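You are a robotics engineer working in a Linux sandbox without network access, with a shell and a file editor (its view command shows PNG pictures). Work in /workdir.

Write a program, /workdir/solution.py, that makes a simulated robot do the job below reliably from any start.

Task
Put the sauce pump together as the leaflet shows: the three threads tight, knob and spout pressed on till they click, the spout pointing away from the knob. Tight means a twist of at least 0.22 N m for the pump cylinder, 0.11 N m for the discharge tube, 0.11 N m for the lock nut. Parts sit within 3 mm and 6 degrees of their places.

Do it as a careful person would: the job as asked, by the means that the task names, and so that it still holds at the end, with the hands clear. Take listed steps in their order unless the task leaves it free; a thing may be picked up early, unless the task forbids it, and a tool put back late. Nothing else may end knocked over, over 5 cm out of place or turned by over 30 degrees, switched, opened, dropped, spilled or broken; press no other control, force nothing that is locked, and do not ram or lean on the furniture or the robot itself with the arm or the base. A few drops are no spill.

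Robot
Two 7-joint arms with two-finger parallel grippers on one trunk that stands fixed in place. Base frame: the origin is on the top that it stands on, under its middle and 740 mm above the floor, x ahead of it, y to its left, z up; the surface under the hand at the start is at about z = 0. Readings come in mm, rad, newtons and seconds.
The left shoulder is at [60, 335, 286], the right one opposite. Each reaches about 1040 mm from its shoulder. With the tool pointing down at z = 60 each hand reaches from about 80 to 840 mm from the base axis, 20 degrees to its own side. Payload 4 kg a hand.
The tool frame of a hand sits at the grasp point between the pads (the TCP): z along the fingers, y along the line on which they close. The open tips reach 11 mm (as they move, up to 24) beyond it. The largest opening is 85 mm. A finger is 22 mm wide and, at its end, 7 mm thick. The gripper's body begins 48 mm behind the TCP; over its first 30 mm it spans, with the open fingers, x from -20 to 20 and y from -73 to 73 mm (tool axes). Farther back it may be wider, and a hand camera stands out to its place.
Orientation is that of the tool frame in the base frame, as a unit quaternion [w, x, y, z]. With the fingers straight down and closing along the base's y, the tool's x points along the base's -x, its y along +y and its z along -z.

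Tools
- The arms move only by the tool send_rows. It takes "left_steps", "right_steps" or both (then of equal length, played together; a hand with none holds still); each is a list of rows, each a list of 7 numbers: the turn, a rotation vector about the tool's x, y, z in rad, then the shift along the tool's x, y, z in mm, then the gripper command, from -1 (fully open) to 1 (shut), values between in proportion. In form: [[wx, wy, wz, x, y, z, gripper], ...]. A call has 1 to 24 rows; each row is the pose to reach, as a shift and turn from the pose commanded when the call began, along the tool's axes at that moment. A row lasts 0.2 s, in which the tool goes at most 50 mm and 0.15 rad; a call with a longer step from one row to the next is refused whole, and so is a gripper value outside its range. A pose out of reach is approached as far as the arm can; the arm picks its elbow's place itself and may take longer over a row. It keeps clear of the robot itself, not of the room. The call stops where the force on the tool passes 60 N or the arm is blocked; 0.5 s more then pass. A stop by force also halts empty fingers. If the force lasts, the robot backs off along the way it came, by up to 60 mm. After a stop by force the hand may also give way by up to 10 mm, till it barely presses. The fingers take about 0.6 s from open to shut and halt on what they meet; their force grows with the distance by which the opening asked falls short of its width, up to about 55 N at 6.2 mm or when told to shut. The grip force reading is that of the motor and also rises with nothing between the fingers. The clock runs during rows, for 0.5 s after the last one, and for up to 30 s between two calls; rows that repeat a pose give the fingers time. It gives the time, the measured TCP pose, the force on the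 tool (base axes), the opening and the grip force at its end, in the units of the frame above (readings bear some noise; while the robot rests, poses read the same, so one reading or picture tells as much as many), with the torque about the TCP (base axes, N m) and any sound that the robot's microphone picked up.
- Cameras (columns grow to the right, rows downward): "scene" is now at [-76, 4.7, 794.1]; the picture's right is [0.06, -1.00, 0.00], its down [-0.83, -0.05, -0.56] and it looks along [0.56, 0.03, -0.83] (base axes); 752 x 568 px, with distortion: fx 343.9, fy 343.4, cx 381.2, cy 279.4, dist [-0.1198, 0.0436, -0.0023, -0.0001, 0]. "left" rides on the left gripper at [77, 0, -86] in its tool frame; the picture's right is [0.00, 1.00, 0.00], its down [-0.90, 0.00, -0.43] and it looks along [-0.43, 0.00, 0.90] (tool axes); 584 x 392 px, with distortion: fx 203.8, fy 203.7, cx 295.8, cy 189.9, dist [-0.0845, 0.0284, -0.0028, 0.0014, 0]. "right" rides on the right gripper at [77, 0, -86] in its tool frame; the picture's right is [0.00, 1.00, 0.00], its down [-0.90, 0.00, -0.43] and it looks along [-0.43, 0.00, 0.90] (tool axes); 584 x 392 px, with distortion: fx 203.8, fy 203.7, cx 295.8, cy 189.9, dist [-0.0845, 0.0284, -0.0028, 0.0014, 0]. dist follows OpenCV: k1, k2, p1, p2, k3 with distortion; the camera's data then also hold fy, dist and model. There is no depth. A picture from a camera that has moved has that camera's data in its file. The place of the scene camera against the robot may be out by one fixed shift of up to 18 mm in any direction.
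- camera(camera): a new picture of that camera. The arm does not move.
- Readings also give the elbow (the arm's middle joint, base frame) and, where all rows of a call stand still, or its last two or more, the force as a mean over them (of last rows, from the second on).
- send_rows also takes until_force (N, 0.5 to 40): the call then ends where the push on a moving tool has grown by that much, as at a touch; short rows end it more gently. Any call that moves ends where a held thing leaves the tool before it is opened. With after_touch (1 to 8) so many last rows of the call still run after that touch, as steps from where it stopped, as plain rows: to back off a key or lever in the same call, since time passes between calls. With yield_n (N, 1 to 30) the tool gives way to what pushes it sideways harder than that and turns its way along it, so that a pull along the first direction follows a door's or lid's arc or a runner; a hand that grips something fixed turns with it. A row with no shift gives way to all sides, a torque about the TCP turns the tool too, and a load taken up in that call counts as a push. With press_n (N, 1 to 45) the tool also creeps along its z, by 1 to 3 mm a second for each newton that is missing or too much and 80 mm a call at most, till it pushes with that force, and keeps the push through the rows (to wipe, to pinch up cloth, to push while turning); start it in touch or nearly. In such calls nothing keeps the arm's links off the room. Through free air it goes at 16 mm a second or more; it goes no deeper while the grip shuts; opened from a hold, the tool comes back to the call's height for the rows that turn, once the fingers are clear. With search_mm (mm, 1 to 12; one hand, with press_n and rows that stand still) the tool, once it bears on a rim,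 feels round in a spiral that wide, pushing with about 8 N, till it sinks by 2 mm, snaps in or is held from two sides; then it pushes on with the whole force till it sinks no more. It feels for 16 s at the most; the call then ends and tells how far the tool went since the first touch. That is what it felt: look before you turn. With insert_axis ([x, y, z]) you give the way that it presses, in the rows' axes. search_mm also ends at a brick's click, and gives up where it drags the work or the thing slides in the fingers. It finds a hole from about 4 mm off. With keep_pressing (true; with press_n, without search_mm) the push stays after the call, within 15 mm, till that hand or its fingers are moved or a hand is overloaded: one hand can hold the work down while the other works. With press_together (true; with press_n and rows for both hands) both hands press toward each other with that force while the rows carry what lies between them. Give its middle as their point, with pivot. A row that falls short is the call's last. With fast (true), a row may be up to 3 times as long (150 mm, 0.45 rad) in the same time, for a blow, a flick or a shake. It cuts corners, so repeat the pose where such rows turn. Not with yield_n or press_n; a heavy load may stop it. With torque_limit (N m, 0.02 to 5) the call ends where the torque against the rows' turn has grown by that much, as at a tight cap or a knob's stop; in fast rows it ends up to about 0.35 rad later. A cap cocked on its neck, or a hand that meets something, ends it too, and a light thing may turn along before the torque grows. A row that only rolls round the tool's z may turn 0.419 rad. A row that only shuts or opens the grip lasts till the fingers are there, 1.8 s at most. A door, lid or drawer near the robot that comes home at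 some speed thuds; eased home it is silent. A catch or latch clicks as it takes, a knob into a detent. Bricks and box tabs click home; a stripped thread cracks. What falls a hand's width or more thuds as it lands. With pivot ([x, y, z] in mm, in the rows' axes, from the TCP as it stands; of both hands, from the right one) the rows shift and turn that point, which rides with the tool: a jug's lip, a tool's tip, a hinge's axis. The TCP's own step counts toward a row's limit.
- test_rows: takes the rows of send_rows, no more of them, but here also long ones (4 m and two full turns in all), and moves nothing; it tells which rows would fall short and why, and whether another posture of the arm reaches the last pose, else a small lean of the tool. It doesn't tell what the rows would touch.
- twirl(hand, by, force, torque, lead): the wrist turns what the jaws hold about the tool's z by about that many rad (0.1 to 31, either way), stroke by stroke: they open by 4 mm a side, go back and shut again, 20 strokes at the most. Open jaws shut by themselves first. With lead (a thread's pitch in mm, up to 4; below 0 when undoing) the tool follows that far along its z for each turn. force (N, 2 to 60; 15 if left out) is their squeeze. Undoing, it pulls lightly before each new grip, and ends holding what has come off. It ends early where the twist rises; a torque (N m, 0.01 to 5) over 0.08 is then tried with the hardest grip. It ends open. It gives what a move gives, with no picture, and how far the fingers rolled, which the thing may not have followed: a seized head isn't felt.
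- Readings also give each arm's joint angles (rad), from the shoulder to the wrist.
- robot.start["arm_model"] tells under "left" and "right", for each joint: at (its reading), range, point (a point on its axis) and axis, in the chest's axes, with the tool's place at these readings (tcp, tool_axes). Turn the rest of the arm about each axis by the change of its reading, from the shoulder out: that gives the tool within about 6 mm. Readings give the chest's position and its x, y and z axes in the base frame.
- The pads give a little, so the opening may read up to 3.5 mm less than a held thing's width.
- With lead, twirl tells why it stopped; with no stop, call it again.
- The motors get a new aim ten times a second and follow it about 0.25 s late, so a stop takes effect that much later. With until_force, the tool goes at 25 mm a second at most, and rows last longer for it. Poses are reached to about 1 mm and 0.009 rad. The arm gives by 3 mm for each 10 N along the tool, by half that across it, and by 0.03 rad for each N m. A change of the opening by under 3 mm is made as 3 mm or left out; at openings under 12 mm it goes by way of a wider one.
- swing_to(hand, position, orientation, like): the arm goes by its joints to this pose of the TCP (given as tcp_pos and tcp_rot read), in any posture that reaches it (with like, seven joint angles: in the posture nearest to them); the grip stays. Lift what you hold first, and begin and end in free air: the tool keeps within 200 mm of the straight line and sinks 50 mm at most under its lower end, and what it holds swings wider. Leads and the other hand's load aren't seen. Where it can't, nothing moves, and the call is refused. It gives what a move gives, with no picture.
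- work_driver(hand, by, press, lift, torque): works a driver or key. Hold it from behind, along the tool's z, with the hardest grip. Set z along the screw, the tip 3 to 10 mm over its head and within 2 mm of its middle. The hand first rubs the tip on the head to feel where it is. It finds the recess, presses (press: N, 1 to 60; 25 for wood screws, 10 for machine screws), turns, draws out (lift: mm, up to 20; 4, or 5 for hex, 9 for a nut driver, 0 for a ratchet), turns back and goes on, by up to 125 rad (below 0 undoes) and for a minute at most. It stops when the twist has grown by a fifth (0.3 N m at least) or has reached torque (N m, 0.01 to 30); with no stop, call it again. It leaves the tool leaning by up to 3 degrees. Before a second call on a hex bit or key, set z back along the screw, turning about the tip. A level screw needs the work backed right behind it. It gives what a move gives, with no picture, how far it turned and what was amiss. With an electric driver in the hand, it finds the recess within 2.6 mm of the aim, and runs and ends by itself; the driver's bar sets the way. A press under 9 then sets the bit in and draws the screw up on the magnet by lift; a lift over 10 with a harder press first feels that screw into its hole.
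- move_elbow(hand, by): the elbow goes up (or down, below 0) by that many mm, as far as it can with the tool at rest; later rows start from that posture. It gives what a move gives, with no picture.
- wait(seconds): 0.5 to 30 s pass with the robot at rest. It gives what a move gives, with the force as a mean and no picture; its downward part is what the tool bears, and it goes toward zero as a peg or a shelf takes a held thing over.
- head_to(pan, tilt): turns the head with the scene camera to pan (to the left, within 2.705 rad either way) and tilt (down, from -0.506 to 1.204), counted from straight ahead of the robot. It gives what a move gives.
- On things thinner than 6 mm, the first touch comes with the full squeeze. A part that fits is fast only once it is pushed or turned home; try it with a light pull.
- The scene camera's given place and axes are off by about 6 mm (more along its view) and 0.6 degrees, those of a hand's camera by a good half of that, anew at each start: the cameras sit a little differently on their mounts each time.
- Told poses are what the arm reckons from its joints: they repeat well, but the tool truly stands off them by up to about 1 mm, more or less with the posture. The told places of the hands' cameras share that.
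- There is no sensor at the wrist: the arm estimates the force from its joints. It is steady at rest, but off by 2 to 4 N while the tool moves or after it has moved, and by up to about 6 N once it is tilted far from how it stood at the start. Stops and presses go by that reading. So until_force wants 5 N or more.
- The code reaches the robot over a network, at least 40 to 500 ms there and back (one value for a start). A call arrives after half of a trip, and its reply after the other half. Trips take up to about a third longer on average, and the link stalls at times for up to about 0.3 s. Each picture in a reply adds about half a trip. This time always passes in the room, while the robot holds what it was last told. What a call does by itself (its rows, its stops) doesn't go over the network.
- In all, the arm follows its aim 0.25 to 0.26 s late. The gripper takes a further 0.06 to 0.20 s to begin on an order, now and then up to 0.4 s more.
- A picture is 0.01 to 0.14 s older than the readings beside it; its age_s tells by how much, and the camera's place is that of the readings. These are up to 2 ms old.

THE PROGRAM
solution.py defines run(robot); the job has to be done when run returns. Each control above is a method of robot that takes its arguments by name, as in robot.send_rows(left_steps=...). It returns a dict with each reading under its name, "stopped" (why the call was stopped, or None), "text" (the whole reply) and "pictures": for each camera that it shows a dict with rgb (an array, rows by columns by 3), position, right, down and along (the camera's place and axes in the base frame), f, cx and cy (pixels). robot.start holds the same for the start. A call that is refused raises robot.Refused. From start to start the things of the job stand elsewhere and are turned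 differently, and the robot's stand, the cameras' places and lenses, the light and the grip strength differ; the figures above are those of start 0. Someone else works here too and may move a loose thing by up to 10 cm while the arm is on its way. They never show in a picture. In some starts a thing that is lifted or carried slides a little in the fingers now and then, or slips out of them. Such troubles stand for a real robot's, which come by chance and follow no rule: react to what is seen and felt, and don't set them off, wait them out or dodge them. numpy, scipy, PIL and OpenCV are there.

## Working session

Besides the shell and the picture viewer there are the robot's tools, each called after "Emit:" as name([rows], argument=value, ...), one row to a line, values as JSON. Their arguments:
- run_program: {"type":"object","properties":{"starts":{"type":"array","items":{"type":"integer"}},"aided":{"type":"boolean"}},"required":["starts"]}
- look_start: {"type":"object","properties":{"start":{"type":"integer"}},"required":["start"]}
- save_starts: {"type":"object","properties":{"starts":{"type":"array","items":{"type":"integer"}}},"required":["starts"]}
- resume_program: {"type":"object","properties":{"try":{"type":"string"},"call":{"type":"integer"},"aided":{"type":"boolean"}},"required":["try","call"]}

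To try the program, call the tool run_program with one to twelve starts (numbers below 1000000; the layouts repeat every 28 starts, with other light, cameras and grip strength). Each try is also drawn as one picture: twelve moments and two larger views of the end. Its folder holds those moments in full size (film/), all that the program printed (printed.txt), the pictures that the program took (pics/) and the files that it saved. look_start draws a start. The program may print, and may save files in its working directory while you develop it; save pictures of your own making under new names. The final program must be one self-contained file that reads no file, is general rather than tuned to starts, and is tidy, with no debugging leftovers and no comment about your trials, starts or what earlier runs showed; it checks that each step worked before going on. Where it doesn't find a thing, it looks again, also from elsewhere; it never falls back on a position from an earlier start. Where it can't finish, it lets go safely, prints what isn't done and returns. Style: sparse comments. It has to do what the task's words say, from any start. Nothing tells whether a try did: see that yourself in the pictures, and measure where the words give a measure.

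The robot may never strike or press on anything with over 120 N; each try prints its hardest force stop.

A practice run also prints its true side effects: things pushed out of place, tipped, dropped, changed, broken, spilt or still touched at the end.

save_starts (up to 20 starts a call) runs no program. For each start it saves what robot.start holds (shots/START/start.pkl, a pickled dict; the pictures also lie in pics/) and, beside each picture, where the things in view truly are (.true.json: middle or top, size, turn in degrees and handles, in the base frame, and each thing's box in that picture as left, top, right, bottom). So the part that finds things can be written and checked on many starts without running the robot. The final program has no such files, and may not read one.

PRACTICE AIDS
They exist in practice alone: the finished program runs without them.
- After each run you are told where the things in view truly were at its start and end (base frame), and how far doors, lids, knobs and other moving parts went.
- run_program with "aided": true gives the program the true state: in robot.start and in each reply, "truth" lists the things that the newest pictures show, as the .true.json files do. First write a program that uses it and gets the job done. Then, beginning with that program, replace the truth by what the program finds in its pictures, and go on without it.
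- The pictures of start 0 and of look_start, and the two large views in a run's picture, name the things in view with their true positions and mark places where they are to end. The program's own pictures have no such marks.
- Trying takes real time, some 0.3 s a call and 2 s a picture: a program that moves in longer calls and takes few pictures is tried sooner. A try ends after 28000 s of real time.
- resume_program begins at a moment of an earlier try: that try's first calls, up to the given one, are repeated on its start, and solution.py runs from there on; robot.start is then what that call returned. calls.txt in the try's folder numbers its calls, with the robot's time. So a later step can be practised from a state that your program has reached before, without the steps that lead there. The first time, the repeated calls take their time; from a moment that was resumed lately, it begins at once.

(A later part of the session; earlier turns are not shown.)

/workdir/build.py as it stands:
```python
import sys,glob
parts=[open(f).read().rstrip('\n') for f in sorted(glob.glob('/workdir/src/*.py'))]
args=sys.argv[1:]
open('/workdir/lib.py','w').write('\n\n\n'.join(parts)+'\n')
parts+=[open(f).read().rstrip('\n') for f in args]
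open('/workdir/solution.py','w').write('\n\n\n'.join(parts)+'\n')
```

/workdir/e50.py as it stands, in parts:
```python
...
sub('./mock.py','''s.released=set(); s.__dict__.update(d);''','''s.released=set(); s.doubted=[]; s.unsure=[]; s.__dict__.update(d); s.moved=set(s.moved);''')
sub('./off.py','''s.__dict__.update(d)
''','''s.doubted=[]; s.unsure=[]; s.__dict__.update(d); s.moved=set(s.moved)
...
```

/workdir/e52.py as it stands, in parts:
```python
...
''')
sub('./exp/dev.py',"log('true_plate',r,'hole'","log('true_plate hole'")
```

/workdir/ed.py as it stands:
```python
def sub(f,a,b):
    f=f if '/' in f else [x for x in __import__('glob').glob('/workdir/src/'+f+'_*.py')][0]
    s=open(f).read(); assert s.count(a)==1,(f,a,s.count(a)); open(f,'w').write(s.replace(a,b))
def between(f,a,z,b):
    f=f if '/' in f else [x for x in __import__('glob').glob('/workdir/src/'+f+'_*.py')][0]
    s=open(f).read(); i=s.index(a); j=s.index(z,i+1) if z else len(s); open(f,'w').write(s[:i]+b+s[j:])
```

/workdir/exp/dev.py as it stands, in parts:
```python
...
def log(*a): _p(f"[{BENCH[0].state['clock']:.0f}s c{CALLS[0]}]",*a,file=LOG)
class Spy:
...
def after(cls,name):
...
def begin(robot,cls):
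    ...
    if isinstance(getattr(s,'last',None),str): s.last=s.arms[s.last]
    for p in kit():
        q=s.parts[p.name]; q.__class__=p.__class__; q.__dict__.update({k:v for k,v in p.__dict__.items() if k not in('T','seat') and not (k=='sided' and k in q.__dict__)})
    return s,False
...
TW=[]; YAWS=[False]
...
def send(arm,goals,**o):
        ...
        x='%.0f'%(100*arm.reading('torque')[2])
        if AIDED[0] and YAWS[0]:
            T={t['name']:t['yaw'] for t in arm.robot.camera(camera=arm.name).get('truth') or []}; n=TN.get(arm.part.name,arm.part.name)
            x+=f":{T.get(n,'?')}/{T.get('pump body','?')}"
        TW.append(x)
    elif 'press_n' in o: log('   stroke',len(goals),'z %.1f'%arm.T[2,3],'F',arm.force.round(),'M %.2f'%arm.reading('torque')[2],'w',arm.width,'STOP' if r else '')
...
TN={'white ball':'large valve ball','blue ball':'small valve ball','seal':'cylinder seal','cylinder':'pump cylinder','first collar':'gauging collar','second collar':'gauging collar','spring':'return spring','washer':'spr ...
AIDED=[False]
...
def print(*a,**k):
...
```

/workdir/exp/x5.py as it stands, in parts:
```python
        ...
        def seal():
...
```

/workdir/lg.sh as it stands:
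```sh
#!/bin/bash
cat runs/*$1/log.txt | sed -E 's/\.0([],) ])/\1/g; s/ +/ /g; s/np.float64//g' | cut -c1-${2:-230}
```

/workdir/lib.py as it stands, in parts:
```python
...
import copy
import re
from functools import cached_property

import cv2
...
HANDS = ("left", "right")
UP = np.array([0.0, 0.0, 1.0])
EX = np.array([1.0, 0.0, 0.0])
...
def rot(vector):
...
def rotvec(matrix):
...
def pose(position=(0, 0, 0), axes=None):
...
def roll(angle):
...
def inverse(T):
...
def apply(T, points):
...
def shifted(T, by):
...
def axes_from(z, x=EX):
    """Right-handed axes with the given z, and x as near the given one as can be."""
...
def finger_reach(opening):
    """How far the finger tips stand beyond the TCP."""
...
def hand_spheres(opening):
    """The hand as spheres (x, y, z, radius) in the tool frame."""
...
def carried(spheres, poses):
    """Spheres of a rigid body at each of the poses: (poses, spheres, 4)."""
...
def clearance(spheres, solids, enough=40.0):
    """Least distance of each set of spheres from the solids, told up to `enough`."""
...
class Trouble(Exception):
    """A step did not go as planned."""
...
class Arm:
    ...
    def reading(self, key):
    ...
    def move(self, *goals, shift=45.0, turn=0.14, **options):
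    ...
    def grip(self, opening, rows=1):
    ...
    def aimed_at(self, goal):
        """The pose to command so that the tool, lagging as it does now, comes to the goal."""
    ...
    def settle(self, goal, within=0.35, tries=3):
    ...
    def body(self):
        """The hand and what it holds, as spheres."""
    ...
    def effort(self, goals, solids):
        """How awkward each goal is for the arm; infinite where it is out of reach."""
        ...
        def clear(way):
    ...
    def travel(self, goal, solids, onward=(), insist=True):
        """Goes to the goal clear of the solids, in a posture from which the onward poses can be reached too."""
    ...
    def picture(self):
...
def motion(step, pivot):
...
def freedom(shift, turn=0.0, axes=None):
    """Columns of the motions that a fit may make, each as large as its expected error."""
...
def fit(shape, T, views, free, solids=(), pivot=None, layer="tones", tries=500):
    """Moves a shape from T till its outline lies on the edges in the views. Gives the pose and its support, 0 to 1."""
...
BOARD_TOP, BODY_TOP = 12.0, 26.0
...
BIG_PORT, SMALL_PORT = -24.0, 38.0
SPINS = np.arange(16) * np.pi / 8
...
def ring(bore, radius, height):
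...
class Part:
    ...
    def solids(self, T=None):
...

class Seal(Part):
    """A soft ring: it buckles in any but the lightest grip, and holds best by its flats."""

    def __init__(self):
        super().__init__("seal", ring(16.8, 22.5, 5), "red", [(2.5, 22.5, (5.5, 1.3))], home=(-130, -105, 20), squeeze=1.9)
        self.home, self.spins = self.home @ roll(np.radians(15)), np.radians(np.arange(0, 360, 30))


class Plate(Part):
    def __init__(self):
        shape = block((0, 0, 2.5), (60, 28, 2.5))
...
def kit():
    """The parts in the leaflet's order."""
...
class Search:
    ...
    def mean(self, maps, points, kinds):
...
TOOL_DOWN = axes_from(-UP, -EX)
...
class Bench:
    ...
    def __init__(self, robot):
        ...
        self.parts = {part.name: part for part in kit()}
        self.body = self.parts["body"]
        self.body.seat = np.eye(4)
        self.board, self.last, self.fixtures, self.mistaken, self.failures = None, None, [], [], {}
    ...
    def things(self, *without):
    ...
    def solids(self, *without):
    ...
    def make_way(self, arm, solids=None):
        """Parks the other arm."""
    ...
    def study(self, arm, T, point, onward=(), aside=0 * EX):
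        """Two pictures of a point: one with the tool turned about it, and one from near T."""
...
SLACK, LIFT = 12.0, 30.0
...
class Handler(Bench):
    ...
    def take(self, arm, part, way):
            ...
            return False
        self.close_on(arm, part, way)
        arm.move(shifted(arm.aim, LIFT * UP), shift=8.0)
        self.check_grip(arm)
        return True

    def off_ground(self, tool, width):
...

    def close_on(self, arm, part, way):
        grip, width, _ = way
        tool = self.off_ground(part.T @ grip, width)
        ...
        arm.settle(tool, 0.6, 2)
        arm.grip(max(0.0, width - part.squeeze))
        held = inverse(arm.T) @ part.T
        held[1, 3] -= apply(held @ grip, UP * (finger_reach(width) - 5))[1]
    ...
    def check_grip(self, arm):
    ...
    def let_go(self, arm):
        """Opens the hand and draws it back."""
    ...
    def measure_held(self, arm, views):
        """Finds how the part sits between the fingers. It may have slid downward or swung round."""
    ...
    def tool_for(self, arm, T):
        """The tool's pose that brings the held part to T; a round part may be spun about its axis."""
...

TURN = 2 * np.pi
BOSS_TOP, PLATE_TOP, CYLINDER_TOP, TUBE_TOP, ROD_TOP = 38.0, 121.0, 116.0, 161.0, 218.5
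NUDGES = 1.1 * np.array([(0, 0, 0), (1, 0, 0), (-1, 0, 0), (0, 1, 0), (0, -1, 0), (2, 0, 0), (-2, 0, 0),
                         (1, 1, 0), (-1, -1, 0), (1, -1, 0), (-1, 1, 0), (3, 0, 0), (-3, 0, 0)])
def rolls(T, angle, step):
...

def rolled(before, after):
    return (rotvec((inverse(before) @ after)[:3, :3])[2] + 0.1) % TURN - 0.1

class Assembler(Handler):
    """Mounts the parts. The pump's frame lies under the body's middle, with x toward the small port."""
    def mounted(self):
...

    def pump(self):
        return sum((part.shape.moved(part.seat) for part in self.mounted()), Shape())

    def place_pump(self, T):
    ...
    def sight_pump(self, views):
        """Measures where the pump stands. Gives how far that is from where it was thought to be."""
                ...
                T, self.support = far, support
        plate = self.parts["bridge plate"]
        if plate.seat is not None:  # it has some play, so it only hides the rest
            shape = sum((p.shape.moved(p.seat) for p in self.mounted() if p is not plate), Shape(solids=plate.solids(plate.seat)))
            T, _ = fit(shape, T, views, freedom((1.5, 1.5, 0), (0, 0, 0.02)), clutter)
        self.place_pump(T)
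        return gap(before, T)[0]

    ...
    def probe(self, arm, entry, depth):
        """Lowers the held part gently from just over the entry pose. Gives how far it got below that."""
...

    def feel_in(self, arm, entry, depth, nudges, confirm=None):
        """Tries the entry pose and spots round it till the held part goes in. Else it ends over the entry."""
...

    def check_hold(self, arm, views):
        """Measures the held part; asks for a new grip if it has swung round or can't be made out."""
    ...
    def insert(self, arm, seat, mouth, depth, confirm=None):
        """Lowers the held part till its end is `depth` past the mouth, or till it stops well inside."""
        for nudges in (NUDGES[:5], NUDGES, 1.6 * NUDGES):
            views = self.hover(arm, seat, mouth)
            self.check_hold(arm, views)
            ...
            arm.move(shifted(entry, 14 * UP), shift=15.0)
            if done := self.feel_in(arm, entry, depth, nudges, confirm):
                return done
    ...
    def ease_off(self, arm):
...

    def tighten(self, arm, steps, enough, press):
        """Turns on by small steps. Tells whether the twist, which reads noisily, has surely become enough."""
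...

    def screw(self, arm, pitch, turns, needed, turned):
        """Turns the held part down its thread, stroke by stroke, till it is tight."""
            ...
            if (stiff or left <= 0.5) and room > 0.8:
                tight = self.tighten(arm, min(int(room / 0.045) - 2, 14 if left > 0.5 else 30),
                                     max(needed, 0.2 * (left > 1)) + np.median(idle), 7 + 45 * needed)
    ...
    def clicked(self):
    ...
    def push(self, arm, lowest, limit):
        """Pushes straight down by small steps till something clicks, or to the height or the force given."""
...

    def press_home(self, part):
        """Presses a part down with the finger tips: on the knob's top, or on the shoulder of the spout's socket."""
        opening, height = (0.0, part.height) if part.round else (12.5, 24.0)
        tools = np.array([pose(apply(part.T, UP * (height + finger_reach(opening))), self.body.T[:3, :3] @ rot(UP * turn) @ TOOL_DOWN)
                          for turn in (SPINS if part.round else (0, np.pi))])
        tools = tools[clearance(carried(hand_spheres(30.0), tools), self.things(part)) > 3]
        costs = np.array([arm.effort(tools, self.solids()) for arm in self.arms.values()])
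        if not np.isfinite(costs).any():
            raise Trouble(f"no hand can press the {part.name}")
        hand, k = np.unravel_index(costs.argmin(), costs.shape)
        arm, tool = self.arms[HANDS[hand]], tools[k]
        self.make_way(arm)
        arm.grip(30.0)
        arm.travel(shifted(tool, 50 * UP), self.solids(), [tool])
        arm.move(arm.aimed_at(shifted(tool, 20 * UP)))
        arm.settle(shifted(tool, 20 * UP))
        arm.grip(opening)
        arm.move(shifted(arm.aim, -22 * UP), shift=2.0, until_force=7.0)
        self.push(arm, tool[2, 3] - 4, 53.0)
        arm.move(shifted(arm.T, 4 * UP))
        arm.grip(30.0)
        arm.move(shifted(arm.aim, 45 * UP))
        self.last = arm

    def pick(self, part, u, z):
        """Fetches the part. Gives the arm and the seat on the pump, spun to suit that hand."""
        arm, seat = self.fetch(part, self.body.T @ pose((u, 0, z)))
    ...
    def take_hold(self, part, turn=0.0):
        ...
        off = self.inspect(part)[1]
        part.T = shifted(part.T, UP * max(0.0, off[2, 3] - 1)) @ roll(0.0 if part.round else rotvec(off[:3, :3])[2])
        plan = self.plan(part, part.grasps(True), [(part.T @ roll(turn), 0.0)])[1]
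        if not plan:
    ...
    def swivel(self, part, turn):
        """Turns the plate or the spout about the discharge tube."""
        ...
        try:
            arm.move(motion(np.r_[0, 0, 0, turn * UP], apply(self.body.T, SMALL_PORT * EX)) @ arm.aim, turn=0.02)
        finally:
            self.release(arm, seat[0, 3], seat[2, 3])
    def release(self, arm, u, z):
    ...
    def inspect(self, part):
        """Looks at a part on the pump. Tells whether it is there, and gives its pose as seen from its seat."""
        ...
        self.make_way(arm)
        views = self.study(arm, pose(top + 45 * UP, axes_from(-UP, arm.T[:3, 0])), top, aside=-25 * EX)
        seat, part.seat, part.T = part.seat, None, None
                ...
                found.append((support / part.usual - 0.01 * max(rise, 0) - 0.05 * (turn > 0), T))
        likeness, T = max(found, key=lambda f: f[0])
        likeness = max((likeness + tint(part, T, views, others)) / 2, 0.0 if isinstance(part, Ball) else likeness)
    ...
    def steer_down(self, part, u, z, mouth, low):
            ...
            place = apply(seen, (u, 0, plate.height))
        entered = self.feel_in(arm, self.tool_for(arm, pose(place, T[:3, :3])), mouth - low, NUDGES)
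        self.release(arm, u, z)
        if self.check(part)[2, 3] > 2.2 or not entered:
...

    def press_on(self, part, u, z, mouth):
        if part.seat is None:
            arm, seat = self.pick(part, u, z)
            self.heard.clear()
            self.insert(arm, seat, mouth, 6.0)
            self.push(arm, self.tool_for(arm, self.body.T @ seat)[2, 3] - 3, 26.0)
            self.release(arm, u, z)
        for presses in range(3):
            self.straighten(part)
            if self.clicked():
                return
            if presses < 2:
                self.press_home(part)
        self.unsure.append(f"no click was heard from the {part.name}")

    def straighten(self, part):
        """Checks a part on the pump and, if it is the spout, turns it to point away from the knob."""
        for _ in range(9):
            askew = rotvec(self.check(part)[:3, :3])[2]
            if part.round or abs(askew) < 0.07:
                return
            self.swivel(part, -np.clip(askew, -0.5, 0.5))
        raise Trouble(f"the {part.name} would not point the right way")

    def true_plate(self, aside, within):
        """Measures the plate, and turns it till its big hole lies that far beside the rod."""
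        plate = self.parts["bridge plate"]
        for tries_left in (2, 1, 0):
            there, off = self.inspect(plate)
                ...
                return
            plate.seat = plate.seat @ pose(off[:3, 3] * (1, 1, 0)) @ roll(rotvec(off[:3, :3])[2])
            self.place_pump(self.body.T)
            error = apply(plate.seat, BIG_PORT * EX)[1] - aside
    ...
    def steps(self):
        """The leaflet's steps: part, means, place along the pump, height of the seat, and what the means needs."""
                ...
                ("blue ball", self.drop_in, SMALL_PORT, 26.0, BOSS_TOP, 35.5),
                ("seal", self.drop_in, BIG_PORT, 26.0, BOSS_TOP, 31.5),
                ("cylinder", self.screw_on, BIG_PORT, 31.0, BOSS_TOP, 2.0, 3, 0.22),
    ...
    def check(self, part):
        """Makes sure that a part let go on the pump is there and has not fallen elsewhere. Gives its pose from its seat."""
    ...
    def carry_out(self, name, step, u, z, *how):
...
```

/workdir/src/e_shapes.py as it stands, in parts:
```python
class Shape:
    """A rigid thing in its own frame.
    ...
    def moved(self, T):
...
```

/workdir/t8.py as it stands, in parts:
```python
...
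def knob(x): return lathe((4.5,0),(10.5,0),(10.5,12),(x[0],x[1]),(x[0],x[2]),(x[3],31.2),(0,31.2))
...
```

```bash
cd /workdir && cat > e1.py <<'EOF'
from ed import *
# seal
between('g','class Seal(Part):','class Plate(Part):','''class Seal(Part):
    """A soft ring: it buckles in any but the lightest grip, and holds best by its flats. The squeezes are tried in turn."""

    def __init__(self):
        super().__init__("seal", ring(16.8, 22.5, 5), "red", [(2.5, 22.5, (9, 1.3))], home=(-130, -105, 20), squeeze=3.0)
        self.home, self.spins = self.home @ roll(np.radians(15)), np.radians(np.arange(0, 360, 30))
        self.on_peg, self.off_peg = deque((1.6, 1.9, 1.3, 2.2, 1.0)), deque(np.arange(0.1, 2.3, 0.35))


''')
sub('a','import re\n','import re\nfrom collections import deque\n')
sub('j','''        self.close_on(arm, part, way)
        arm.move(shifted(arm.aim, LIFT * UP), shift=8.0)
        self.check_grip(arm)
        return True
''','''        before = part.T
        self.close_on(arm, part, way)
        arm.move(shifted(arm.aim, LIFT * UP), shift=8.0)
        self.check_grip(arm)
        if isinstance(part, Seal) and self.measure_held(arm, [arm.picture()]) < 0.22:
            self.let_go(arm)
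            part.T = before
        return arm.part is part
''')
sub('j','''        arm.grip(max(0.0, width - part.squeeze))
''','''        if isinstance(part, Seal):
            self.pinch_lightly(arm, part, width)
        else:
            arm.grip(max(0.0, width - part.squeeze))
''')
sub('j','''    def close_on(self, arm, part, way):
''','''    def pinch_lightly(self, arm, seal, width):
        """Shuts on the seal, and anew a little wider till the motor feels next to nothing."""
        squeezes = seal.on_peg if seal.T[2, 3] > self.board[2, 3] + BOARD_TOP + 4 else seal.off_peg
        opening = width - squeezes[0]
        squeezes.rotate(-1)
        arm.grip(opening)
        for _ in range(7):
            force = float(arm.reading("gripper_force"))
            if force < 1.0:
                return
            opening += 0.25 + 0.06 * min(force, 8.0)
            arm.grip(width + 7)
            arm.grip(opening)

    def close_on(self, arm, part, way):
''')
sub('k','BIG_PORT, 26.0, BOSS_TOP, 31.5)','BIG_PORT, 26.0, BOSS_TOP, 33.5)')

# sight_pump / inspect
sub('k','''    def pump(self):
        return sum((part.shape.moved(part.seat) for part in self.mounted()), Shape())
''','''    def pump(self, *unseen):
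        """The shape of the pump so far. Unseen parts only hide the rest."""
        return sum((Shape(solids=p.solids(p.seat)) if p in unseen else p.shape.moved(p.seat) for p in self.mounted()), Shape())
''')
between('k','''        plate = self.parts["bridge plate"]
        if plate.seat is not None:  # it has''','''        self.place_pump(T)
        return gap''','''        if self.plate.seat is not None:  # it may have swung about the tube
            fits = [fit(self.pump(self.plate), T @ about_tube(turn), views, freedom((1.5, 1.5, 0), (0, 0, 0.02)), clutter)
                    for turn in (0.0, 0.08, 0.16, 0.25)]
            T, self.support = fits[np.argmax([support - 0.015 * k for k, (_, support) in enumerate(fits)])]
''')
sub('k','''def rolled(before, after):''','''def about_tube(angle):
    return motion(np.r_[0, 0, 0, angle * UP], SMALL_PORT * EX)


def yaw(T):
    return rotvec(T[:3, :3])[2]


def rolled(before, after):''')
sub('k','return (rotvec((inverse(before) @ after)[:3, :3])[2] + 0.1) % TURN - 0.1','return (yaw(inverse(before) @ after) + 0.1) % TURN - 0.1')
sub('i','''        self.body = self.parts["body"]
''','''        self.body, self.plate = self.parts["body"], self.parts["bridge plate"]
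''')
between('k','''        views = self.study(arm, pose(top + 45''','''        likeness, T = max(found''','''        views = self.study(arm, pose(top + 45 * UP, axes_from(-UP, arm.T[:3, 0])), top, aside=(15 if part is self.plate else -25) * EX)
        seat = part.seat
        if part is not self.plate:
            part.seat, part.T = None, None
        self.sight_pump(views)
        others, found = self.things(part), []
        free = freedom((0.6, 0.6, 1.5), 0.02) if part.round else freedom((1.2, 1.2, 1.5), (0.02, 0.02, 0.08))
        for rise in (0.0, 4.0, 9.0, -10.0)[:3 + (part.name == "second collar")]:
            for turn in (0.0,) if part.round else (0.0, -0.12, -0.25) if part is self.plate else SPINS:
                T, support = fit(part.shape, shifted(self.body.T @ about_tube(turn) @ seat, rise * UP), views, free, others,
                                 UP * part.height / 2, part.layer, 150)
                found.append((support / part.usual - 0.01 * max(rise, 0) - 0.05 * (turn != 0), T))
''')
sub('k','''        part.T = shifted(part.T, UP * max(0.0, off[2, 3] - 1)) @ roll(0.0 if part.round else rotvec(off[:3, :3])[2])
''','''        part.T = shifted(part.T, UP * max(0.0, off[2, 3] - 1)) @ roll(0.0 if part.round else yaw(off))
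''')
sub('k','''            arm.move(motion(np.r_[0, 0, 0, turn * UP], apply(self.body.T, SMALL_PORT * EX)) @ arm.aim, turn=0.02)
''','''            arm.move(self.body.T @ about_tube(turn) @ inverse(self.body.T) @ arm.aim, turn=0.02)
''')
sub('k','''            plate = self.parts["bridge plate"]
            seen, _''','''            plate = self.plate
            seen, _''')
sub('k','''        plate = self.parts["bridge plate"]
        for tries_left''','''        plate = self.plate
        for tries_left''')
sub('k','roll(rotvec(off[:3, :3])[2])\n            self.place','roll(yaw(off))\n            self.place')

# feel_in
between('k','    def feel_in(','    def check_hold(','''    def feel_in(self, arm, entry, depth, needed, nudges, confirm=None):
        """Tries the entry pose and spots round it till the held part goes in as far as needed. Else it ends over the entry."""
        level = axes_from(UP, np.cross(entry[:3, 1], UP))
        for nudge in nudges:
            sunk = self.probe(arm, shifted(entry, level @ nudge), depth)
            if sunk > needed and (done := confirm(arm) if confirm else True):
                return done
            if not arm.touched and sunk < 1.0 and depth > 3:
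                arm.held, entry, arm.touched = shifted(arm.held, arm.T[2, :3] * sunk), shifted(entry, -sunk * UP), True
            arm.move(shifted(arm.T, UP * max(entry[2, 3] + 3 - arm.T[2, 3], 3.0)), shift=8.0)
            self.check_grip(arm)
            if 3.5 < sunk <= needed:  # it may have moved in the fingers
                break
        return False

''')
sub('k','''        for nudges in (NUDGES[:5], NUDGES, 1.6 * NUDGES):
''','''        needed = min(depth - 5.5 if confirm else 0.6 * depth, 14.0)
        for nudges in (NUDGES[:5], NUDGES, 1.6 * NUDGES):
''')
sub('k','self.feel_in(arm, entry, depth, nudges, confirm)','self.feel_in(arm, entry, depth, needed, nudges, confirm)')
sub('k','''        entered = self.feel_in(arm, self.tool_for(arm, pose(place, T[:3, :3])), mouth - low, NUDGES)
''','''        depth = mouth - low
        entered = self.feel_in(arm, self.tool_for(arm, pose(place, T[:3, :3])), depth, min(0.6 * depth, 3.5), NUDGES)
''')

# spout
between('k','    def press_home(','    def pick(','''    def press_home(self, part):
        """Presses the knob down with the finger tips, or the spout in a grip on its pipe, which also lines that up."""
        width, spot = (0.0, UP * part.height) if part.round else (11.8, np.array([4.0, 0.0, 33.0]))
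        tools = np.array([part.T @ pose(spot + UP * finger_reach(width), rot(UP * turn) @ TOOL_DOWN)
                          for turn in (SPINS if part.round else (0, np.pi))])
        tools = tools[clearance(carried(hand_spheres(30.0), tools), self.things(part)) > 3]
        costs = np.array([arm.effort(tools, self.solids()) for arm in self.arms.values()])
        if not np.isfinite(costs).any():
            raise Trouble(f"no hand can press the {part.name}")
        hand, k = np.unravel_index(costs.argmin(), costs.shape)
        arm, tool = self.arms[HANDS[hand]], tools[k]
        self.make_way(arm)
        arm.grip(30.0)
        arm.travel(shifted(tool, 50 * UP), self.solids(), [tool])
        ready = shifted(tool, 20 * UP * part.round)
        if not arm.move(arm.aimed_at(ready), shift=8.0, until_force=9.0):
            arm.settle(ready)
            arm.grip(0.0)
            if part.round:
                arm.move(shifted(arm.aim, -22 * UP), shift=2.0, until_force=7.0)
            self.push(arm, tool[2, 3] - (4 if part.round else 12), 53.0)
        arm.grip(30.0)
        arm.move(shifted(arm.T, 50 * UP))
        self.last = arm

''')
between('k','    def press_on(','    def true_plate(','''    def press_on(self, part, u, z, mouth):
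        if part.seat is None:
            arm, seat = self.pick(part, u, z)
            self.heard.clear()
            self.insert(arm, seat, mouth, 6.0 if part.round else 9.0)
            if part.round:
                self.push(arm, self.tool_for(arm, self.body.T @ seat)[2, 3] - 3, 26.0)
            self.release(arm, u, z)
        for presses in range(4):
            askew = self.straighten(part)
            if self.clicked() or presses == 3:
                break
            self.press_home(part)
        if not self.clicked():
            self.unsure.append(f"no click was heard from the {part.name}")
        if abs(askew) > 0.1:
            self.unsure.append(f"the {part.name} seems to point {np.degrees(abs(askew)):.0f} degrees aside")

    def straighten(self, part):
        """Checks a part on the pump and, if it is the spout and still loose, turns it roughly away from the knob."""
        for _ in range(9):
            askew = yaw(self.check(part)) * (not part.round)
            if abs(askew) < 0.3 or self.clicked():
                return askew
            self.swivel(part, -np.clip(askew, -0.5, 0.5))
        raise Trouble(f"the {part.name} would not point the right way")

''')

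# tighten
between('k','    def tighten(','    def screw(','''    def follow(self, arm, poses, spread):
        """Measures anew the poses of the pump and of its plate, which the held part may take round with it."""
        view, clutter = arm.picture(), self.clutter()
        shapes = [self.pump(self.plate)] + [self.pump(*(p for p in self.mounted() if p is not self.plate))] * len(poses[1:])
        return [fit(shape, T, [view], spread * freedom((0.5, 0.5, 0), (0, 0, 0.03)), clutter, apply(inverse(T), arm.T[:3, 3]))[0]
                for shape, T in zip(shapes, poses)]

    def tighten(self, arm, steps, enough, press):
        """Turns on by small steps. Tells whether it came tight: the twist, which reads noisily, has surely become
        enough, or the pump is seen to turn along though it is pressed onto the board."""
        twists, turns = [], []
        poses = self.follow(arm, [self.body.T] * (1 + (self.plate.seat is not None)), 3.0)
        for _ in range(steps):
            arm.send(rolls(arm.aim, STEP, 0.1), press_n=press, keep_pressing=True)
            twists.append(arm.reading("torque")[2])
            before, poses = poses, self.follow(arm, poses, 1.0)
            turns.append([min(yaw(inverse(now) @ T), STEP) for T, now in zip(before, poses)])
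            if np.sum(turns[-3:], axis=0).max() > 1.4 * STEP or any(
                    np.mean(twists[-n:]) > enough + 0.04 + 0.22 / np.sqrt(n) for n in range(2, len(twists) + 1)):
                return True
        return False

''')
sub('k','TURN = 2 * np.pi\n','TURN, STEP = 2 * np.pi, 0.045\n')
sub('k','int(room / 0.045)','int(room / STEP)')
sub('./exp/dev.py',"    for p in kit():\n","    s.plate=s.parts['bridge plate']\n    for p in kit():\n")
sub('./off.py',"    for p in kit():","    s.plate=s.parts['bridge plate']\n    for p in kit():")
EOF
python3 e1.py && python3 build.py && grep -n "def around" -A5 src/e_shapes.py; sed -n 1,52p src/e_shapes.py; sed -n 125,150p runs/052_start88/log.txt | cut -c1-200
```

```text
23:    def around(self, point, radius):
24-        """The edges near a point."""
25-        return Shape(*(rows[np.linalg.norm(rows[:, :3] - point, axis=1) < radius] for rows in (self.creases, self.limbs)),
26-                     self.solids)
27-
28-    def edges(self, eye):
class Shape:
    """A rigid thing in its own frame.

    creases: point, tangent, the normals of the two faces, 1 if convex, weight.
    limbs: points on an axis (centre, axis, radius, slope) whose outline depends on the view.
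    """

    def __init__(self, creases=(), limbs=(), solids=()):
        self.creases, self.limbs = np.reshape(creases, (-1, 14)), np.reshape(limbs, (-1, 8))
        self.solids = list(solids)

    def __add__(self, other):
        return Shape(np.vstack([self.creases, other.creases]), np.vstack([self.limbs, other.limbs]),
                     self.solids + other.solids)

    def moved(self, T):
        creases, limbs = self.creases.copy(), self.limbs.copy()
        creases[:, :3], limbs[:, :3] = apply(T, creases[:, :3]), apply(T, limbs[:, :3])
        creases[:, 3:12] = (creases[:, 3:12].reshape(-1, 3) @ T[:3, :3].T).reshape(-1, 9)
        limbs[:, 3:6] = limbs[:, 3:6] @ T[:3, :3].T
        return Shape(creases, limbs, [s.moved(T) for s in self.solids])

    def around(self, point, radius):
        """The edges near a point."""
        return Shape(*(rows[np.linalg.norm(rows[:, :3] - point, axis=1) < radius] for rows in (self.creases, self.limbs)),
                     self.solids)

    def edges(self, eye):
        """Points, tangents and weights of the edges seen from the eye."""
        c = self.creases
        sight = unit(eye - c[:, :3])
        facing = np.stack([(sight * c[:, 6:9]).sum(1), (sight * c[:, 9:12]).sum(1)])
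        seen = np.where(c[:, 12] > 0, facing.max(0) > 0.12, facing.min(0) > 0.2)
        weight = c[:, 13] * np.where(facing.min(0) > 0.1, 0.5, 1.0)
        centre, axis, radius, slope = self.limbs[:, :3], self.limbs[:, 3:6], self.limbs[:, 6], self.limbs[:, 7]
        ahead = ((eye - centre) * axis).sum(1)
        across = eye - centre - ahead[:, None] * axis
        cosine = (radius + slope * ahead) / (np.linalg.norm(across, axis=1) + 1e-9)
        keep = np.abs(cosine) < 0.93
        points, tangents, weights = [c[seen, :3]], [c[seen, 3:6]], [weight[seen]]
        for side in (-1, 1):
            out = unit(across) * cosine[:, None] + side * np.cross(axis, unit(across)) * np.sqrt(
                np.clip(1 - cosine**2, 0, 1))[:, None]
            points.append((centre + out * radius[:, None])[keep])
            tangents.append(unit(axis + out * slope[:, None])[keep])
            weights.append(np.linalg.norm(np.cross(unit(eye - centre), axis), axis=1)[keep])
        points, tangents, weights = np.vstack(points), np.vstack(tangents), np.concatenate(weights)
        free = np.ones(len(points), bool)
        for solid in self.solids:
            free &= ~solid.hides(points, eye, -0.5)
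        return points[free], tangents[free], weights[free]

[1021s c493] === checkpoint bridge plate
[1021s c493] plan lock nut 0.5s right final w 27.2 pitch 0 tool tilt 1 -> 0 from [179.4 -33.2  18.4] t 0.8
[1032s c498] examine lock nut 1.0s True [178.2 -33.   18. ] t 0.0 like 0.65 th [93, 94]
[1042s c503] taken lock nut width 28.0/27.2 now 28.0 grip 31.8
[1051s c507] pump 1.8s sup 0.44 moved 0.4 [-3.1 -2.1] -0.3 [95, 96]
[1051s c507] held lock nut 0.53 d [-0.43  0.02  1.56] [ 0.1 -3.4  0. ] end [-1.44  0.01 27.58] th 97
[1051s c507] mouth off (tool) [-0.53  0.07 -0.  ] [98]
[1065s c515]    probe lock nut sunk 32.4/32.0 end [ 39.3  -0.6 128.6] F [-0.  5.  1.] 
[1070s c517]    stroke 5 z 154.7 F [-4.  3. 13.] M 0.20 w 28.0 
[1075s c521]    fast True
[1090s c530]    stroke 9 z 154.1 F [-2. -5. 15.] M 0.07 w 26.8 
[1105s c539]    stroke 9 z 151.3 F [-2. -4. 12.] M -0.02 w 26.4 
[1120s c547]    stroke 8 z 153.3 F [-2.  0. 14.] M -0.08 w 26.4 
[1135s c557]    stroke 9 z 152.9 F [-1.  1. -3.] M -0.02 w 26.8 STOP
[1149s c571]    tighten False need 0.23 8 11 -6 11 5 -5 -2 3 0 2 -8 -4 -17 -13 
[1164s c580]    stroke 8 z 151.8 F [-3. -0. 14.] M 0.12 w 27.6 
[1181s c590]    stroke 9 z 150.7 F [-3.  1. 13.] M -0.02 w 28.0 
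[1196s c599]    stroke 9 z 151.3 F [-2. -0. 16.] M -0.01 w 26.8 
[1213s c608]    stroke 8 z 150.7 F [-0.  2. -2.] M -0.01 w 26.4 STOP
[1238s c629]    tighten False need 0.19 -15 -1 6 5 -4 -5 -9 16 -7 0 -1 -12 3 7 
[1249s c636]    stroke 8 z 147.6 F [-1.  2. 15.] M -0.06 w 26.8 
[1263s c644]    stroke 8 z 150.5 F [-2.  1. 14.] M -0.01 w 26.4 
[1277s c653]    stroke 8 z 149.4 F [-2. -1. 14.] M -0.08 w 26.8 
[1291s c662]    stroke 7 z 147.2 F [-2. -2. 15.] M -0.07 w 26.8 
[1307s c671]    stroke 9 z 146.2 F [-1.  1. 14.] M 0.12 w 26.4 
[1322s c680]    stroke 9 z 145.9 F [-2.  2. 16.] M -0.14 w 26.8 
```

```bash
cd /workdir && python3 - <<'EOF'
from ed import *
sub('./exp/dev.py','''        if AIDED[0] and YAWS[0]:
            T={t['name']:t['yaw'] for t in arm.robot.camera(camera=arm.name).get('truth') or []}; n=TN.get(arm.part.name,arm.part.name)
            x+=f":{T.get(n,'?')}/{T.get('pump body','?')}"
''','')
open('exp/dev.py','a').write('''LASTT=[None]
_cam=Spy.__getattr__
def _ga(s,n):
    g=_cam(s,n)
    if n!='camera': return g
    def h(**k):
        r=g(**k); LASTT[0]=r.get('truth'); return r
    return h
Spy.__getattr__=_ga
def yaws(*names):
    T={t['name']:t['yaw'] for t in LASTT[0] or []}
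    return '/'.join('%g'%T[n] if n in T else '?' for n in names)
@after(Assembler,'follow')
def _(s,r,t,arm,poses,spread):
    x='('+','.join('%.1f'%np.degrees(yaw(inverse(s.board)@T)) for T in r)+')'
    if AIDED[0]: x+=yaws('pump body',*dict.fromkeys(['discharge tube']*(len(r)>1)+['bridge plate']*(len(r)>1)+[TN.get(arm.part.name,arm.part.name)]))
    TW.append(x)
''')
EOF
cat > exp/x6.py <<'EOF'
def run(robot):
    s,fresh=begin(robot,Assembler); P=s.parts; AIDED[0]=True
    base=Assembler.tighten
    def steps(arm,n,d,press,tag):
        poses=s.follow(arm,[s.body.T]*(1+(s.plate.seat is not None)),3.0)
        for _ in range(n):
            if press: arm.send(rolls(arm.aim,d,0.1),press_n=press,keep_pressing=True)
            else: arm.send(rolls(arm.aim,d,0.1)); TW.append('%.0f'%(100*arm.reading('torque')[2]))
            poses=s.follow(arm,poses,1.0)
        log('  X',tag,'press',press,'F',arm.force.round(),'w',arm.width,*TW); TW.clear(); s.place_pump(poses[0])
    def tighten(self,arm,n,enough,press):
        tube=arm.part.name=='discharge tube'
        r=base(self,arm,n,enough,12. if tube else 6.)
        if r:
            steps(arm,5,STEP,12. if tube else 6.,'on')
            s.ease_off(arm); steps(arm,5,-STEP,0,'back')
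            steps(arm,7,STEP,12. if tube else 6.,'on again')
        return r
    Assembler.tighten=tighten
    try:
        for name,*step in s.steps()[:8]:
            if P[name].seat is None: s.carry_out(name,*step)
        s.swivel(s.plate,0.05); s.inspect(s.plate)
    except Exception: log(traceback.format_exc()); print(traceback.format_exc()[-400:])
EOF
python3 build.py exp/dev.py exp/x6.py && python3 -c "import solution"; rm -f log.txt
```

```text
(no output)
```

Emit:
resume_program(try="052_start88", call=274, aided=true)

```text
start 88: the program ran to its end; ended at 1579 s after 667 calls; force stops 0; side effects: none; picture: runs/056_start88/film.png
truly, at the start (base frame, mm): large valve ball middle [612.0, 83.0, 20.0], turned 103.0 degrees; small valve ball middle [644.0, 32.0, 19.0], turned 103.0 degrees; cylinder seal middle [615.0, 7.0, 23.0], turned 135.0 degrees; plunger middle [713.0, 7.0, 96.0], turned -75.0 degrees; bridge plate middle [400.0, 265.0, 24.0], turned 135.0 degrees; guide bush middle [514.0, -187.0, 13.0], turned -70.0 degrees; gauging collar middle [716.0, -73.0, 22.0], turned 135.0 degrees; gauging collar middle [670.0, -119.0, 22.0], turned 135.0 degrees; return spring middle [402.0, 117.0, 37.0], turned 72.0 degrees; spring washer middle [481.0, 141.0, 24.0], turned 135.0 degrees; pump cylinder middle [436.0, -91.0, 32.0], turned -26.0 degrees; discharge tube middle [263.0, 94.0, 23.0], turned -93.0 degrees; lock nut middle [346.0, 175.0, 18.0], turned -103.0 degrees; pump knob middle [356.0, 1.0, 28.0], turned 65.0 degrees; pump spout middle [223.0, 178.0, 20.0], turned -44.0 degrees; sauce pump leaflet middle [277.0, -184.0, 133.0], turned 141.0 degrees
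truly, at the end (base frame, mm): small valve ball middle [426.0, 55.0, 33.0], turned 99.0 degrees; cylinder seal middle [469.0, 9.0, 28.0], turned 118.0 degrees; plunger middle [468.0, 9.0, 134.0], turned -145.0 degrees; bridge plate middle [452.0, 28.0, 119.0], turned 134.0 degrees; guide bush middle [514.0, -188.0, 12.0], turned -70.0 degrees; gauging collar middle [717.0, -73.0, 22.0], turned 135.0 degrees; gauging collar middle [671.0, -119.0, 22.0], turned 135.0 degrees; return spring middle [402.0, 118.0, 37.0], turned 72.0 degrees; spring washer middle [482.0, 142.0, 24.0], turned 135.0 degrees; pump cylinder middle [468.0, 10.0, 73.0], turned 77.0 degrees; discharge tube middle [426.0, 55.0, 94.0], turned -59.0 degrees; lock nut middle [426.0, 55.0, 127.0], turned -111.0 degrees; pump knob middle [356.0, 1.0, 28.0], turned 65.0 degrees; pump spout middle [223.0, 179.0, 19.0], turned -42.0 degrees; pump body middle [452.0, 27.0, 25.0], turned 132.0 degrees; pump drying board middle [482.0, 57.0, 13.0], turned 135.0 degrees
checkpoint (0.9631030293135993, '/workdir/runs/052_start88/ck_274.pkl')
```

```bash
cd /workdir; grep -E "tighten|  X|true_plate|swivel|inspect|PRINT|Trace|!" runs/056_start88/log.txt | cut -c1-900
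```

```text
[831s c407]    tighten True need 0.14 12 (-1.1)134/-33 -4 (-1.3)134/-35 12 (-1.3)134/-38 -4 (-1.5)134/-41 10 (-1.6)134/-43 3 (-1.3)134/-46 20 (-1.1)134/-48 17 (-1.1)134/-51 9 (-1.1)134/-53 13 (-1.4)134/-55 18 (-1.4)134/-58 27 (-1.3)134/-60 16 (-1.7)134/-60 7 (-1.6)134/-60 26 (-1.9)134/-60 21 (-2.1)134/-60 31 (-2.1)134/-60 26 (-2.0)134/-60 33 (-1.9)134/-60 [('ge plate', [203.0, -135.9, 24.1], 135.0, 0, [21.0, 26.0]), ('rge tube', [36.2, -4.3, 94.1], -60.0, 0, [26.0, 161.0]), ('ump body', [-2.0, -2.9, 25.1], 134.0, 0, [12.0, 38.0])]
[840s c418]   X on press 12.0 F [ 0.  0. 10.] w 23.6 (-1.9)134/-60 23 (-2.1)134/-61 9 (-2.1)134/-61 21 (-2.2)134/-61 3 (-2.1)134/-61 12 (-2.1)134/-61
[849s c430]   X back press 0 F [3. 2. 5.] w 23.6 (-2.2)134/-61 -23 (-2.2)134/-59 -22 (-2.2)134/-56 -34 (-2.3)134/-54 -27 (-2.2)134/-51 -9 (-2.1)134/-48
[860s c445]   X on again press 12.0 F [ 2.  1. 12.] w 23.2 (-2.1)134/-48 15 (-2.1)134/-50 15 (-2.1)134/-51 15 (-2.1)134/-53 17 (-2.1)134/-55 10 (-1.9)134/-57 14 (-2.0)134/-59 29 (-1.9)134/-61
[876s c453] inspect discharge tube like 1.04 d [ 0.6 -0.4  0.9] rot [-0.3 -0.1  0. ] [11, 12] True
[960s c499] inspect plunger like 1.14 d [-0.2  0.3 -1.1] rot [-0.1 -0.1  0. ] [24, 25] True
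[1027s c538] inspect bridge plate like 0.90 d [1.3 0.1 0.1] rot [ 0.4 -0.5  1.2] [34, 35] True
[1035s c542] inspect bridge plate like 0.91 d [1.3 0.2 0.1] rot [ 0.4 -0.4  1.2] [38, 39] True
[1035s c543] true_plate hole [-22.7  -0.3 116. ] [('ge plate', [-0.6, -2.9, 119.1], 134.0, 0, [116.0, 121.0]), ('cylinder', [-25.3, -2.1, 73.1], 79.0, 0, [31.0, 116.0]), ('rge tube', [36.9, -3.6, 94.1], -61.0, 0, [26.0, 161.0]), ('lock nut', [177.6, -34.1, 18.1], -103.0, 0, [12.0, 24.0]), ('ump body', [-2.0, -2.9, 25.1], 134.0, 0, [12.0, 38.0])]
[1420s c796]    tighten False need 0.12 (-1.9,-2.4)133/-61/134/1 21 (-2.1,-2.4)133/-61/134/-1 9 (-2.3,-2.4)133/-61/134/-4 -5 (-2.3,-2.4)133/-61/134/-6 -14 (-2.4,-2.3)133/-61/134/-9 11 (-2.1,-2.3)133/-61/134/-11 8 (-2.0,-2.3)133/-61/134/-14 4 (-2.0,-2.5)133/-61/134/-17 1 (-2.0,-2.6)133/-61/134/-19 -1 (-2.5,-2.5)133/-61/134/-22 10 (-2.6,-2.5)133/-61/134/-24 10 (-3.0,-2.5)133/-61/134/-27 10 (-2.5,-2.4)133/-61/134/-30 -8 (-2.7,-2.5)133/-61/134/-32 7 (-2.6,-2.4)133/-61/134/-35 12 (-2.6,-2.6)133/-61/134/-37 3 (-2.5,-2.5)133/-61/134/-40 8 (-2.1,-2.5)133/-61/134/-43 -7 (-2.0,-2.5)133/-61/134/-45 0 (-2.1,-2.5)133/-61/134/-48 11 (-1.8,-2.4)133/-61/134/-50 10 (-1.8,-2.5)133/-61/134/-53 -8 (-1.8,-2.5)134/-61/134/-55 -17 (-1.6,-2.5)134/-61/134/-58 -19 (-1.4,-2.3)134/-61/134/-60 -5 (-1.3,-2.6)134/-61/134/-63 4 (-1.2,-2.4)134/-61/134/-66 [('ge plate', [-1.3, -3.6, 119.1], 134.0, 0, [116.0, 121.0]), ('l
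[1470s c856]    tighten True need 0.12 (-2.0,-2.1)134/-61/134/-66 9 (-2.0,-2.2)134/-61/134/-68 -3 (-2.0,-2.3)134/-61/134/-71 7 (-1.8,-2.3)133/-61/134/-74 6 (-1.9,-2.5)133/-61/133/-76 8 (-1.7,-2.6)133/-61/133/-78 -7 (-1.6,-2.6)133/-61/133/-81 6 (-1.7,-2.7)133/-61/133/-84 12 (-1.7,-3.0)133/-61/133/-86 -5 (-1.9,-3.1)133/-61/133/-89 -8 (-1.7,-3.0)133/-61/133/-91 -9 (-1.7,-3.1)133/-61/133/-93 -15 (-1.7,-3.1)133/-61/133/-96 8 (-1.8,-3.1)133/-61/133/-98 5 (-1.8,-3.1)133/-61/133/-101 3 (-1.9,-3.2)133/-61/133/-103 0 (-2.0,-3.4)133/-61/133/-105 -6 (-1.9,-3.5)133/-61/133/-105 16 (-2.1,-3.5)133/-61/133/-105 -9 (-2.2,-3.6)133/-61/132/-105 17 (-2.1,-3.7)133/-61/132/-106 14 (-2.2,-4.0)133/-61/132/-108 23 (-2.1,-4.3)133/-61/132/-109 17 (-2.1,-4.7)133/-61/131/-111 41 (-2.1,-4.9)133/-61/131/-112 30 (-2.3,-5.2)133/-61/131/-114 [('ge plate', [-1.3, -2.2, 119.1], 131.0, 0, [116.0, 121.0]), ('lock nut', [36.2
[1478s c867]   X on press 6.0 F [-1. -1.  7.] w 28.0 (-1.3,-5.2)133/-61/131/-114 31 (-1.2,-5.6)133/-61/130/-115 34 (-1.2,-5.8)133/-61/130/-115 23 (-1.2,-6.1)133/-61/130/-116 31 (-1.8,-6.4)133/-62/130/-116 24 (-2.5,-6.4)133/-62/130/-116
[1487s c879]   X back press 0 F [-1.  2.  2.] w 26.8 (-3.0,-6.5)133/-62/130/-116 -23 (-2.8,-6.1)133/-61/130/-115 -13 (-2.7,-6.1)133/-61/130/-115 -4 (-2.5,-5.9)133/-61/130/-115 2 (-2.7,-5.8)133/-61/130/-115 -5 (-2.4,-5.9)133/-61/130/-115
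[1498s c894]   X on again press 6.0 F [0. 0. 6.] w 28.0 (-2.7,-5.9)133/-61/130/-115 54 (-2.8,-6.2)133/-62/130/-116 46 (-2.9,-6.2)133/-62/130/-116 39 (-3.2,-6.4)133/-62/130/-116 28 (-3.0,-6.6)133/-62/130/-116 23 (-3.1,-6.7)132/-62/129/-116 22 (-3.4,-6.8)132/-62/129/-116 22 (-3.2,-6.8)132/-62/129/-116
[1513s c902] inspect lock nut like 0.85 d [ 0.1 -0.3  0.7] rot [ 0.5 -0.4  0. ] [48, 49] True
[1524s c906] inspect bridge plate like 0.89 d [-0.2  1.8 -0.3] rot [ 0.2 -0.3 -3.4] [52, 53] True
[1532s c910] inspect bridge plate like 0.98 d [-0.1 -0.  -0.3] rot [-0.2 -0.  -0.4] [56, 57] True
[1544s c918] swivel bridge plate 2.5 [('ge plate', [-1.3, -3.6, 119.1], 132.0, 0, [116.0, 121.0]), ('rge tube', [36.2, -5.7, 94.1], -61.0, 0, [26.0, 161.0]), ('lock nut', [36.2, -5.7, 127.1], -114.0, 0, [121.0, 133.0]), ('mp spout', [267.4, 50.0, 19.1], -42.0, 95, [6.0, 33.0]), ('ump body', [-2.0, -4.3, 25.1], 132.0, 0, [12.0, 38.0])]
[1550s c922] inspect bridge plate like 1.05 d [ 0.1  0.7 -0.7] rot [ 0.  -0.3 -0.2] [60, 61] True
[1550s c923] true_plate hole [-22.8   0.8 116. ] [('ge plate', [-1.3, -3.6, 119.1], 132.0, 0, [116.0, 121.0]), ('cylinder', [-25.3, -3.6, 73.1], 77.0, 0, [31.0, 116.0]), ('rge tube', [36.2, -5.7, 94.1], -61.0, 0, [26.0, 161.0]), ('lock nut', [36.2, -5.7, 127.1], -114.0, 0, [121.0, 133.0]), ('ump body', [-2.0, -4.3, 25.1], 132.0, 0, [12.0, 38.0])]
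[1558s c928] inspect bridge plate like 0.93 d [ 0.2 -0.3 -0.1] rot [-0.2 -0.  -0.3] [64, 65] True
[1574s c937] swivel bridge plate 2.9 [('ge plate', [-1.3, -5.0, 119.1], 134.0, 0, [116.0, 121.0]), ('rge tube', [36.2, -5.7, 94.1], -59.0, 0, [26.0, 161.0]), ('lock nut', [36.2, -5.7, 127.1], -111.0, 0, [121.0, 133.0]), ('mp spout', [267.4, 50.0, 19.1], -42.0, 95, [6.0, 33.0]), ('ump body', [-2.0, -4.3, 25.1], 132.0, 0, [12.0, 38.0])]
[1579s c941] inspect bridge plate like 1.00 d [-0.3 -0.8 -0.4] rot [ 0.4 -0.1  2.5] [68, 69] True
```

```bash
cd /workdir && for s in 84 85 86 87 88 89 90 91 93 94 100 108; do echo -n "$s: "; grep -E "taken (cyl|disch|lock|knob|guide)" runs/052_start$s/log.txt | sed -E 's/.*taken ([a-z]+).* width ([0-9.]+).*grip ([0-9.]+)/\1 \2:\3/' | tr '\n' ' '; echo; done; grep -E "stroke|tighten" runs/052_start88/log.txt | sed -n 38,60p | cut -c1-120; grep -E "stroke|tighten" runs/052_start89/log.txt | tail -8 | cut -c1-120
```

```text
84: cylinder 40.0:49.4 cylinder 40.9:49.5 cylinder 40.9:49.6 discharge 15.7:32.7 discharge 24.1:49.6 discharge 24.1:49.8 lock 27.5:49.6 guide 27.5:19.3 knob 37.1:39.3 
85: cylinder 41.2:32.1 cylinder 40.0:28.8 discharge 24.0:32.0 discharge 23.6:31.1 lock 27.6:31.8 guide 28.0:20.0 knob 38.0:24.2 
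86: cylinder 40.7:28.2 cylinder 40.7:28.3 discharge 24.1:27.9 discharge 24.1:28.0 discharge 24.1:31.6 
87: cylinder 39.5:21.5 cylinder 40.8:25.5 discharge 12.5:29.0 discharge 23.7:24.6 lock 26.8:23.7 guide 28.1:17.6 knob 37.7:22.0 
88: cylinder 39.6:28.7 cylinder 40.4:31.2 discharge 23.6:31.1 discharge 23.6:31.3 lock 28.0:31.8 guide 28.0:18.4 
89: cylinder 40.8:28.1 cylinder 40.0:25.3 cylinder 40.8:28.5 discharge 24.0:28.0 discharge 24.0:27.3 lock 28.0:28.5 guide 27.2:17.2 knob 37.2:21.1 
90: cylinder 40.7:37.4 cylinder 40.7:37.0 discharge 23.5:36.4 discharge 23.5:36.6 lock 27.9:36.7 guide 27.5:18.6 knob 37.6:27.8 
91: cylinder 40.0:21.4 cylinder 39.7:21.5 discharge 23.7:29.4 discharge 23.7:28.8 lock 28.0:29.2 guide 28.0:17.8 knob 37.1:21.4 
93: cylinder 40.5:26.1 cylinder 39.6:26.4 discharge 15.6:31.3 discharge 24.0:26.3 lock 28.1:34.1 lock 28.1:34.4 guide 27.5:16.7 knob 37.6:25.3 
94: cylinder 39.9:43.2 cylinder 39.9:42.9 discharge 23.7:42.5 discharge 23.7:43.4 lock 26.7:42.6 guide 27.3:17.3 knob 37.5:42.9 knob 37.2:42.6 knob 37.2:42.4 
100: cylinder 39.6:27.2 cylinder 40.8:36.3 discharge 23.7:27.6 discharge 23.7:27.6 lock 27.9:35.9 lock 26.4:28.1 guide 27.2:16.6 guide 27.6:17.3 knob 38.0:27.0 
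108: 
[1382s c716]    stroke 8 z 145.6 F [-2.  1. 13.] M -0.02 w 26.4 
[1398s c726]    stroke 9 z 145.4 F [-0.  4. 14.] M 0.01 w 26.4 
[1431s c755]    tighten True need 0.10 19 -19 -2 4 -7 1 0 -36 10 -5 8 4 -7 14 15 16 -3 17 28 25 18 50 
[1498s c788]    stroke 4 z 149.4 F [ 1.  2. -3.] M -0.05 w 26.8 STOP
[1512s c802]    tighten False need 0.28 16 37 18 30 23 37 26 20 3 17 27 25 23 13 
[1526s c811]    stroke 9 z 145.2 F [ 1.  2. -2.] M 0.10 w 26.8 STOP
[1528s c814]    tighten True need 0.28 58 36 41 
[1244s c659]    stroke 8 z 149.7 F [ 0.  1. 12.] M -0.06 w 28.0 
[1260s c669]    stroke 9 z 150.0 F [-0. -0. 14.] M 0.16 w 28.0 
[1273s c677]    stroke 9 z 147.3 F [ 0.  2. 12.] M 0.01 w 26.8 
[1290s c685]    stroke 9 z 147.6 F [-0.  1. 12.] M -0.11 w 26.4 
[1305s c694]    stroke 9 z 145.8 F [-0.  1. 14.] M -0.03 w 26.8 
[1317s c703]    stroke 4 z 147.7 F [ 0. -0. 14.] M 0.10 w 26.8 
[1336s c724]    tighten False need 0.14 7 9 13 9 9 0 15 20 4 3 -1 13 16 12 12 -2 16 1 15 3 8 
[1357s c741]    tighten True need 0.14 6 2 19 16 22 43 15 30 37 
```

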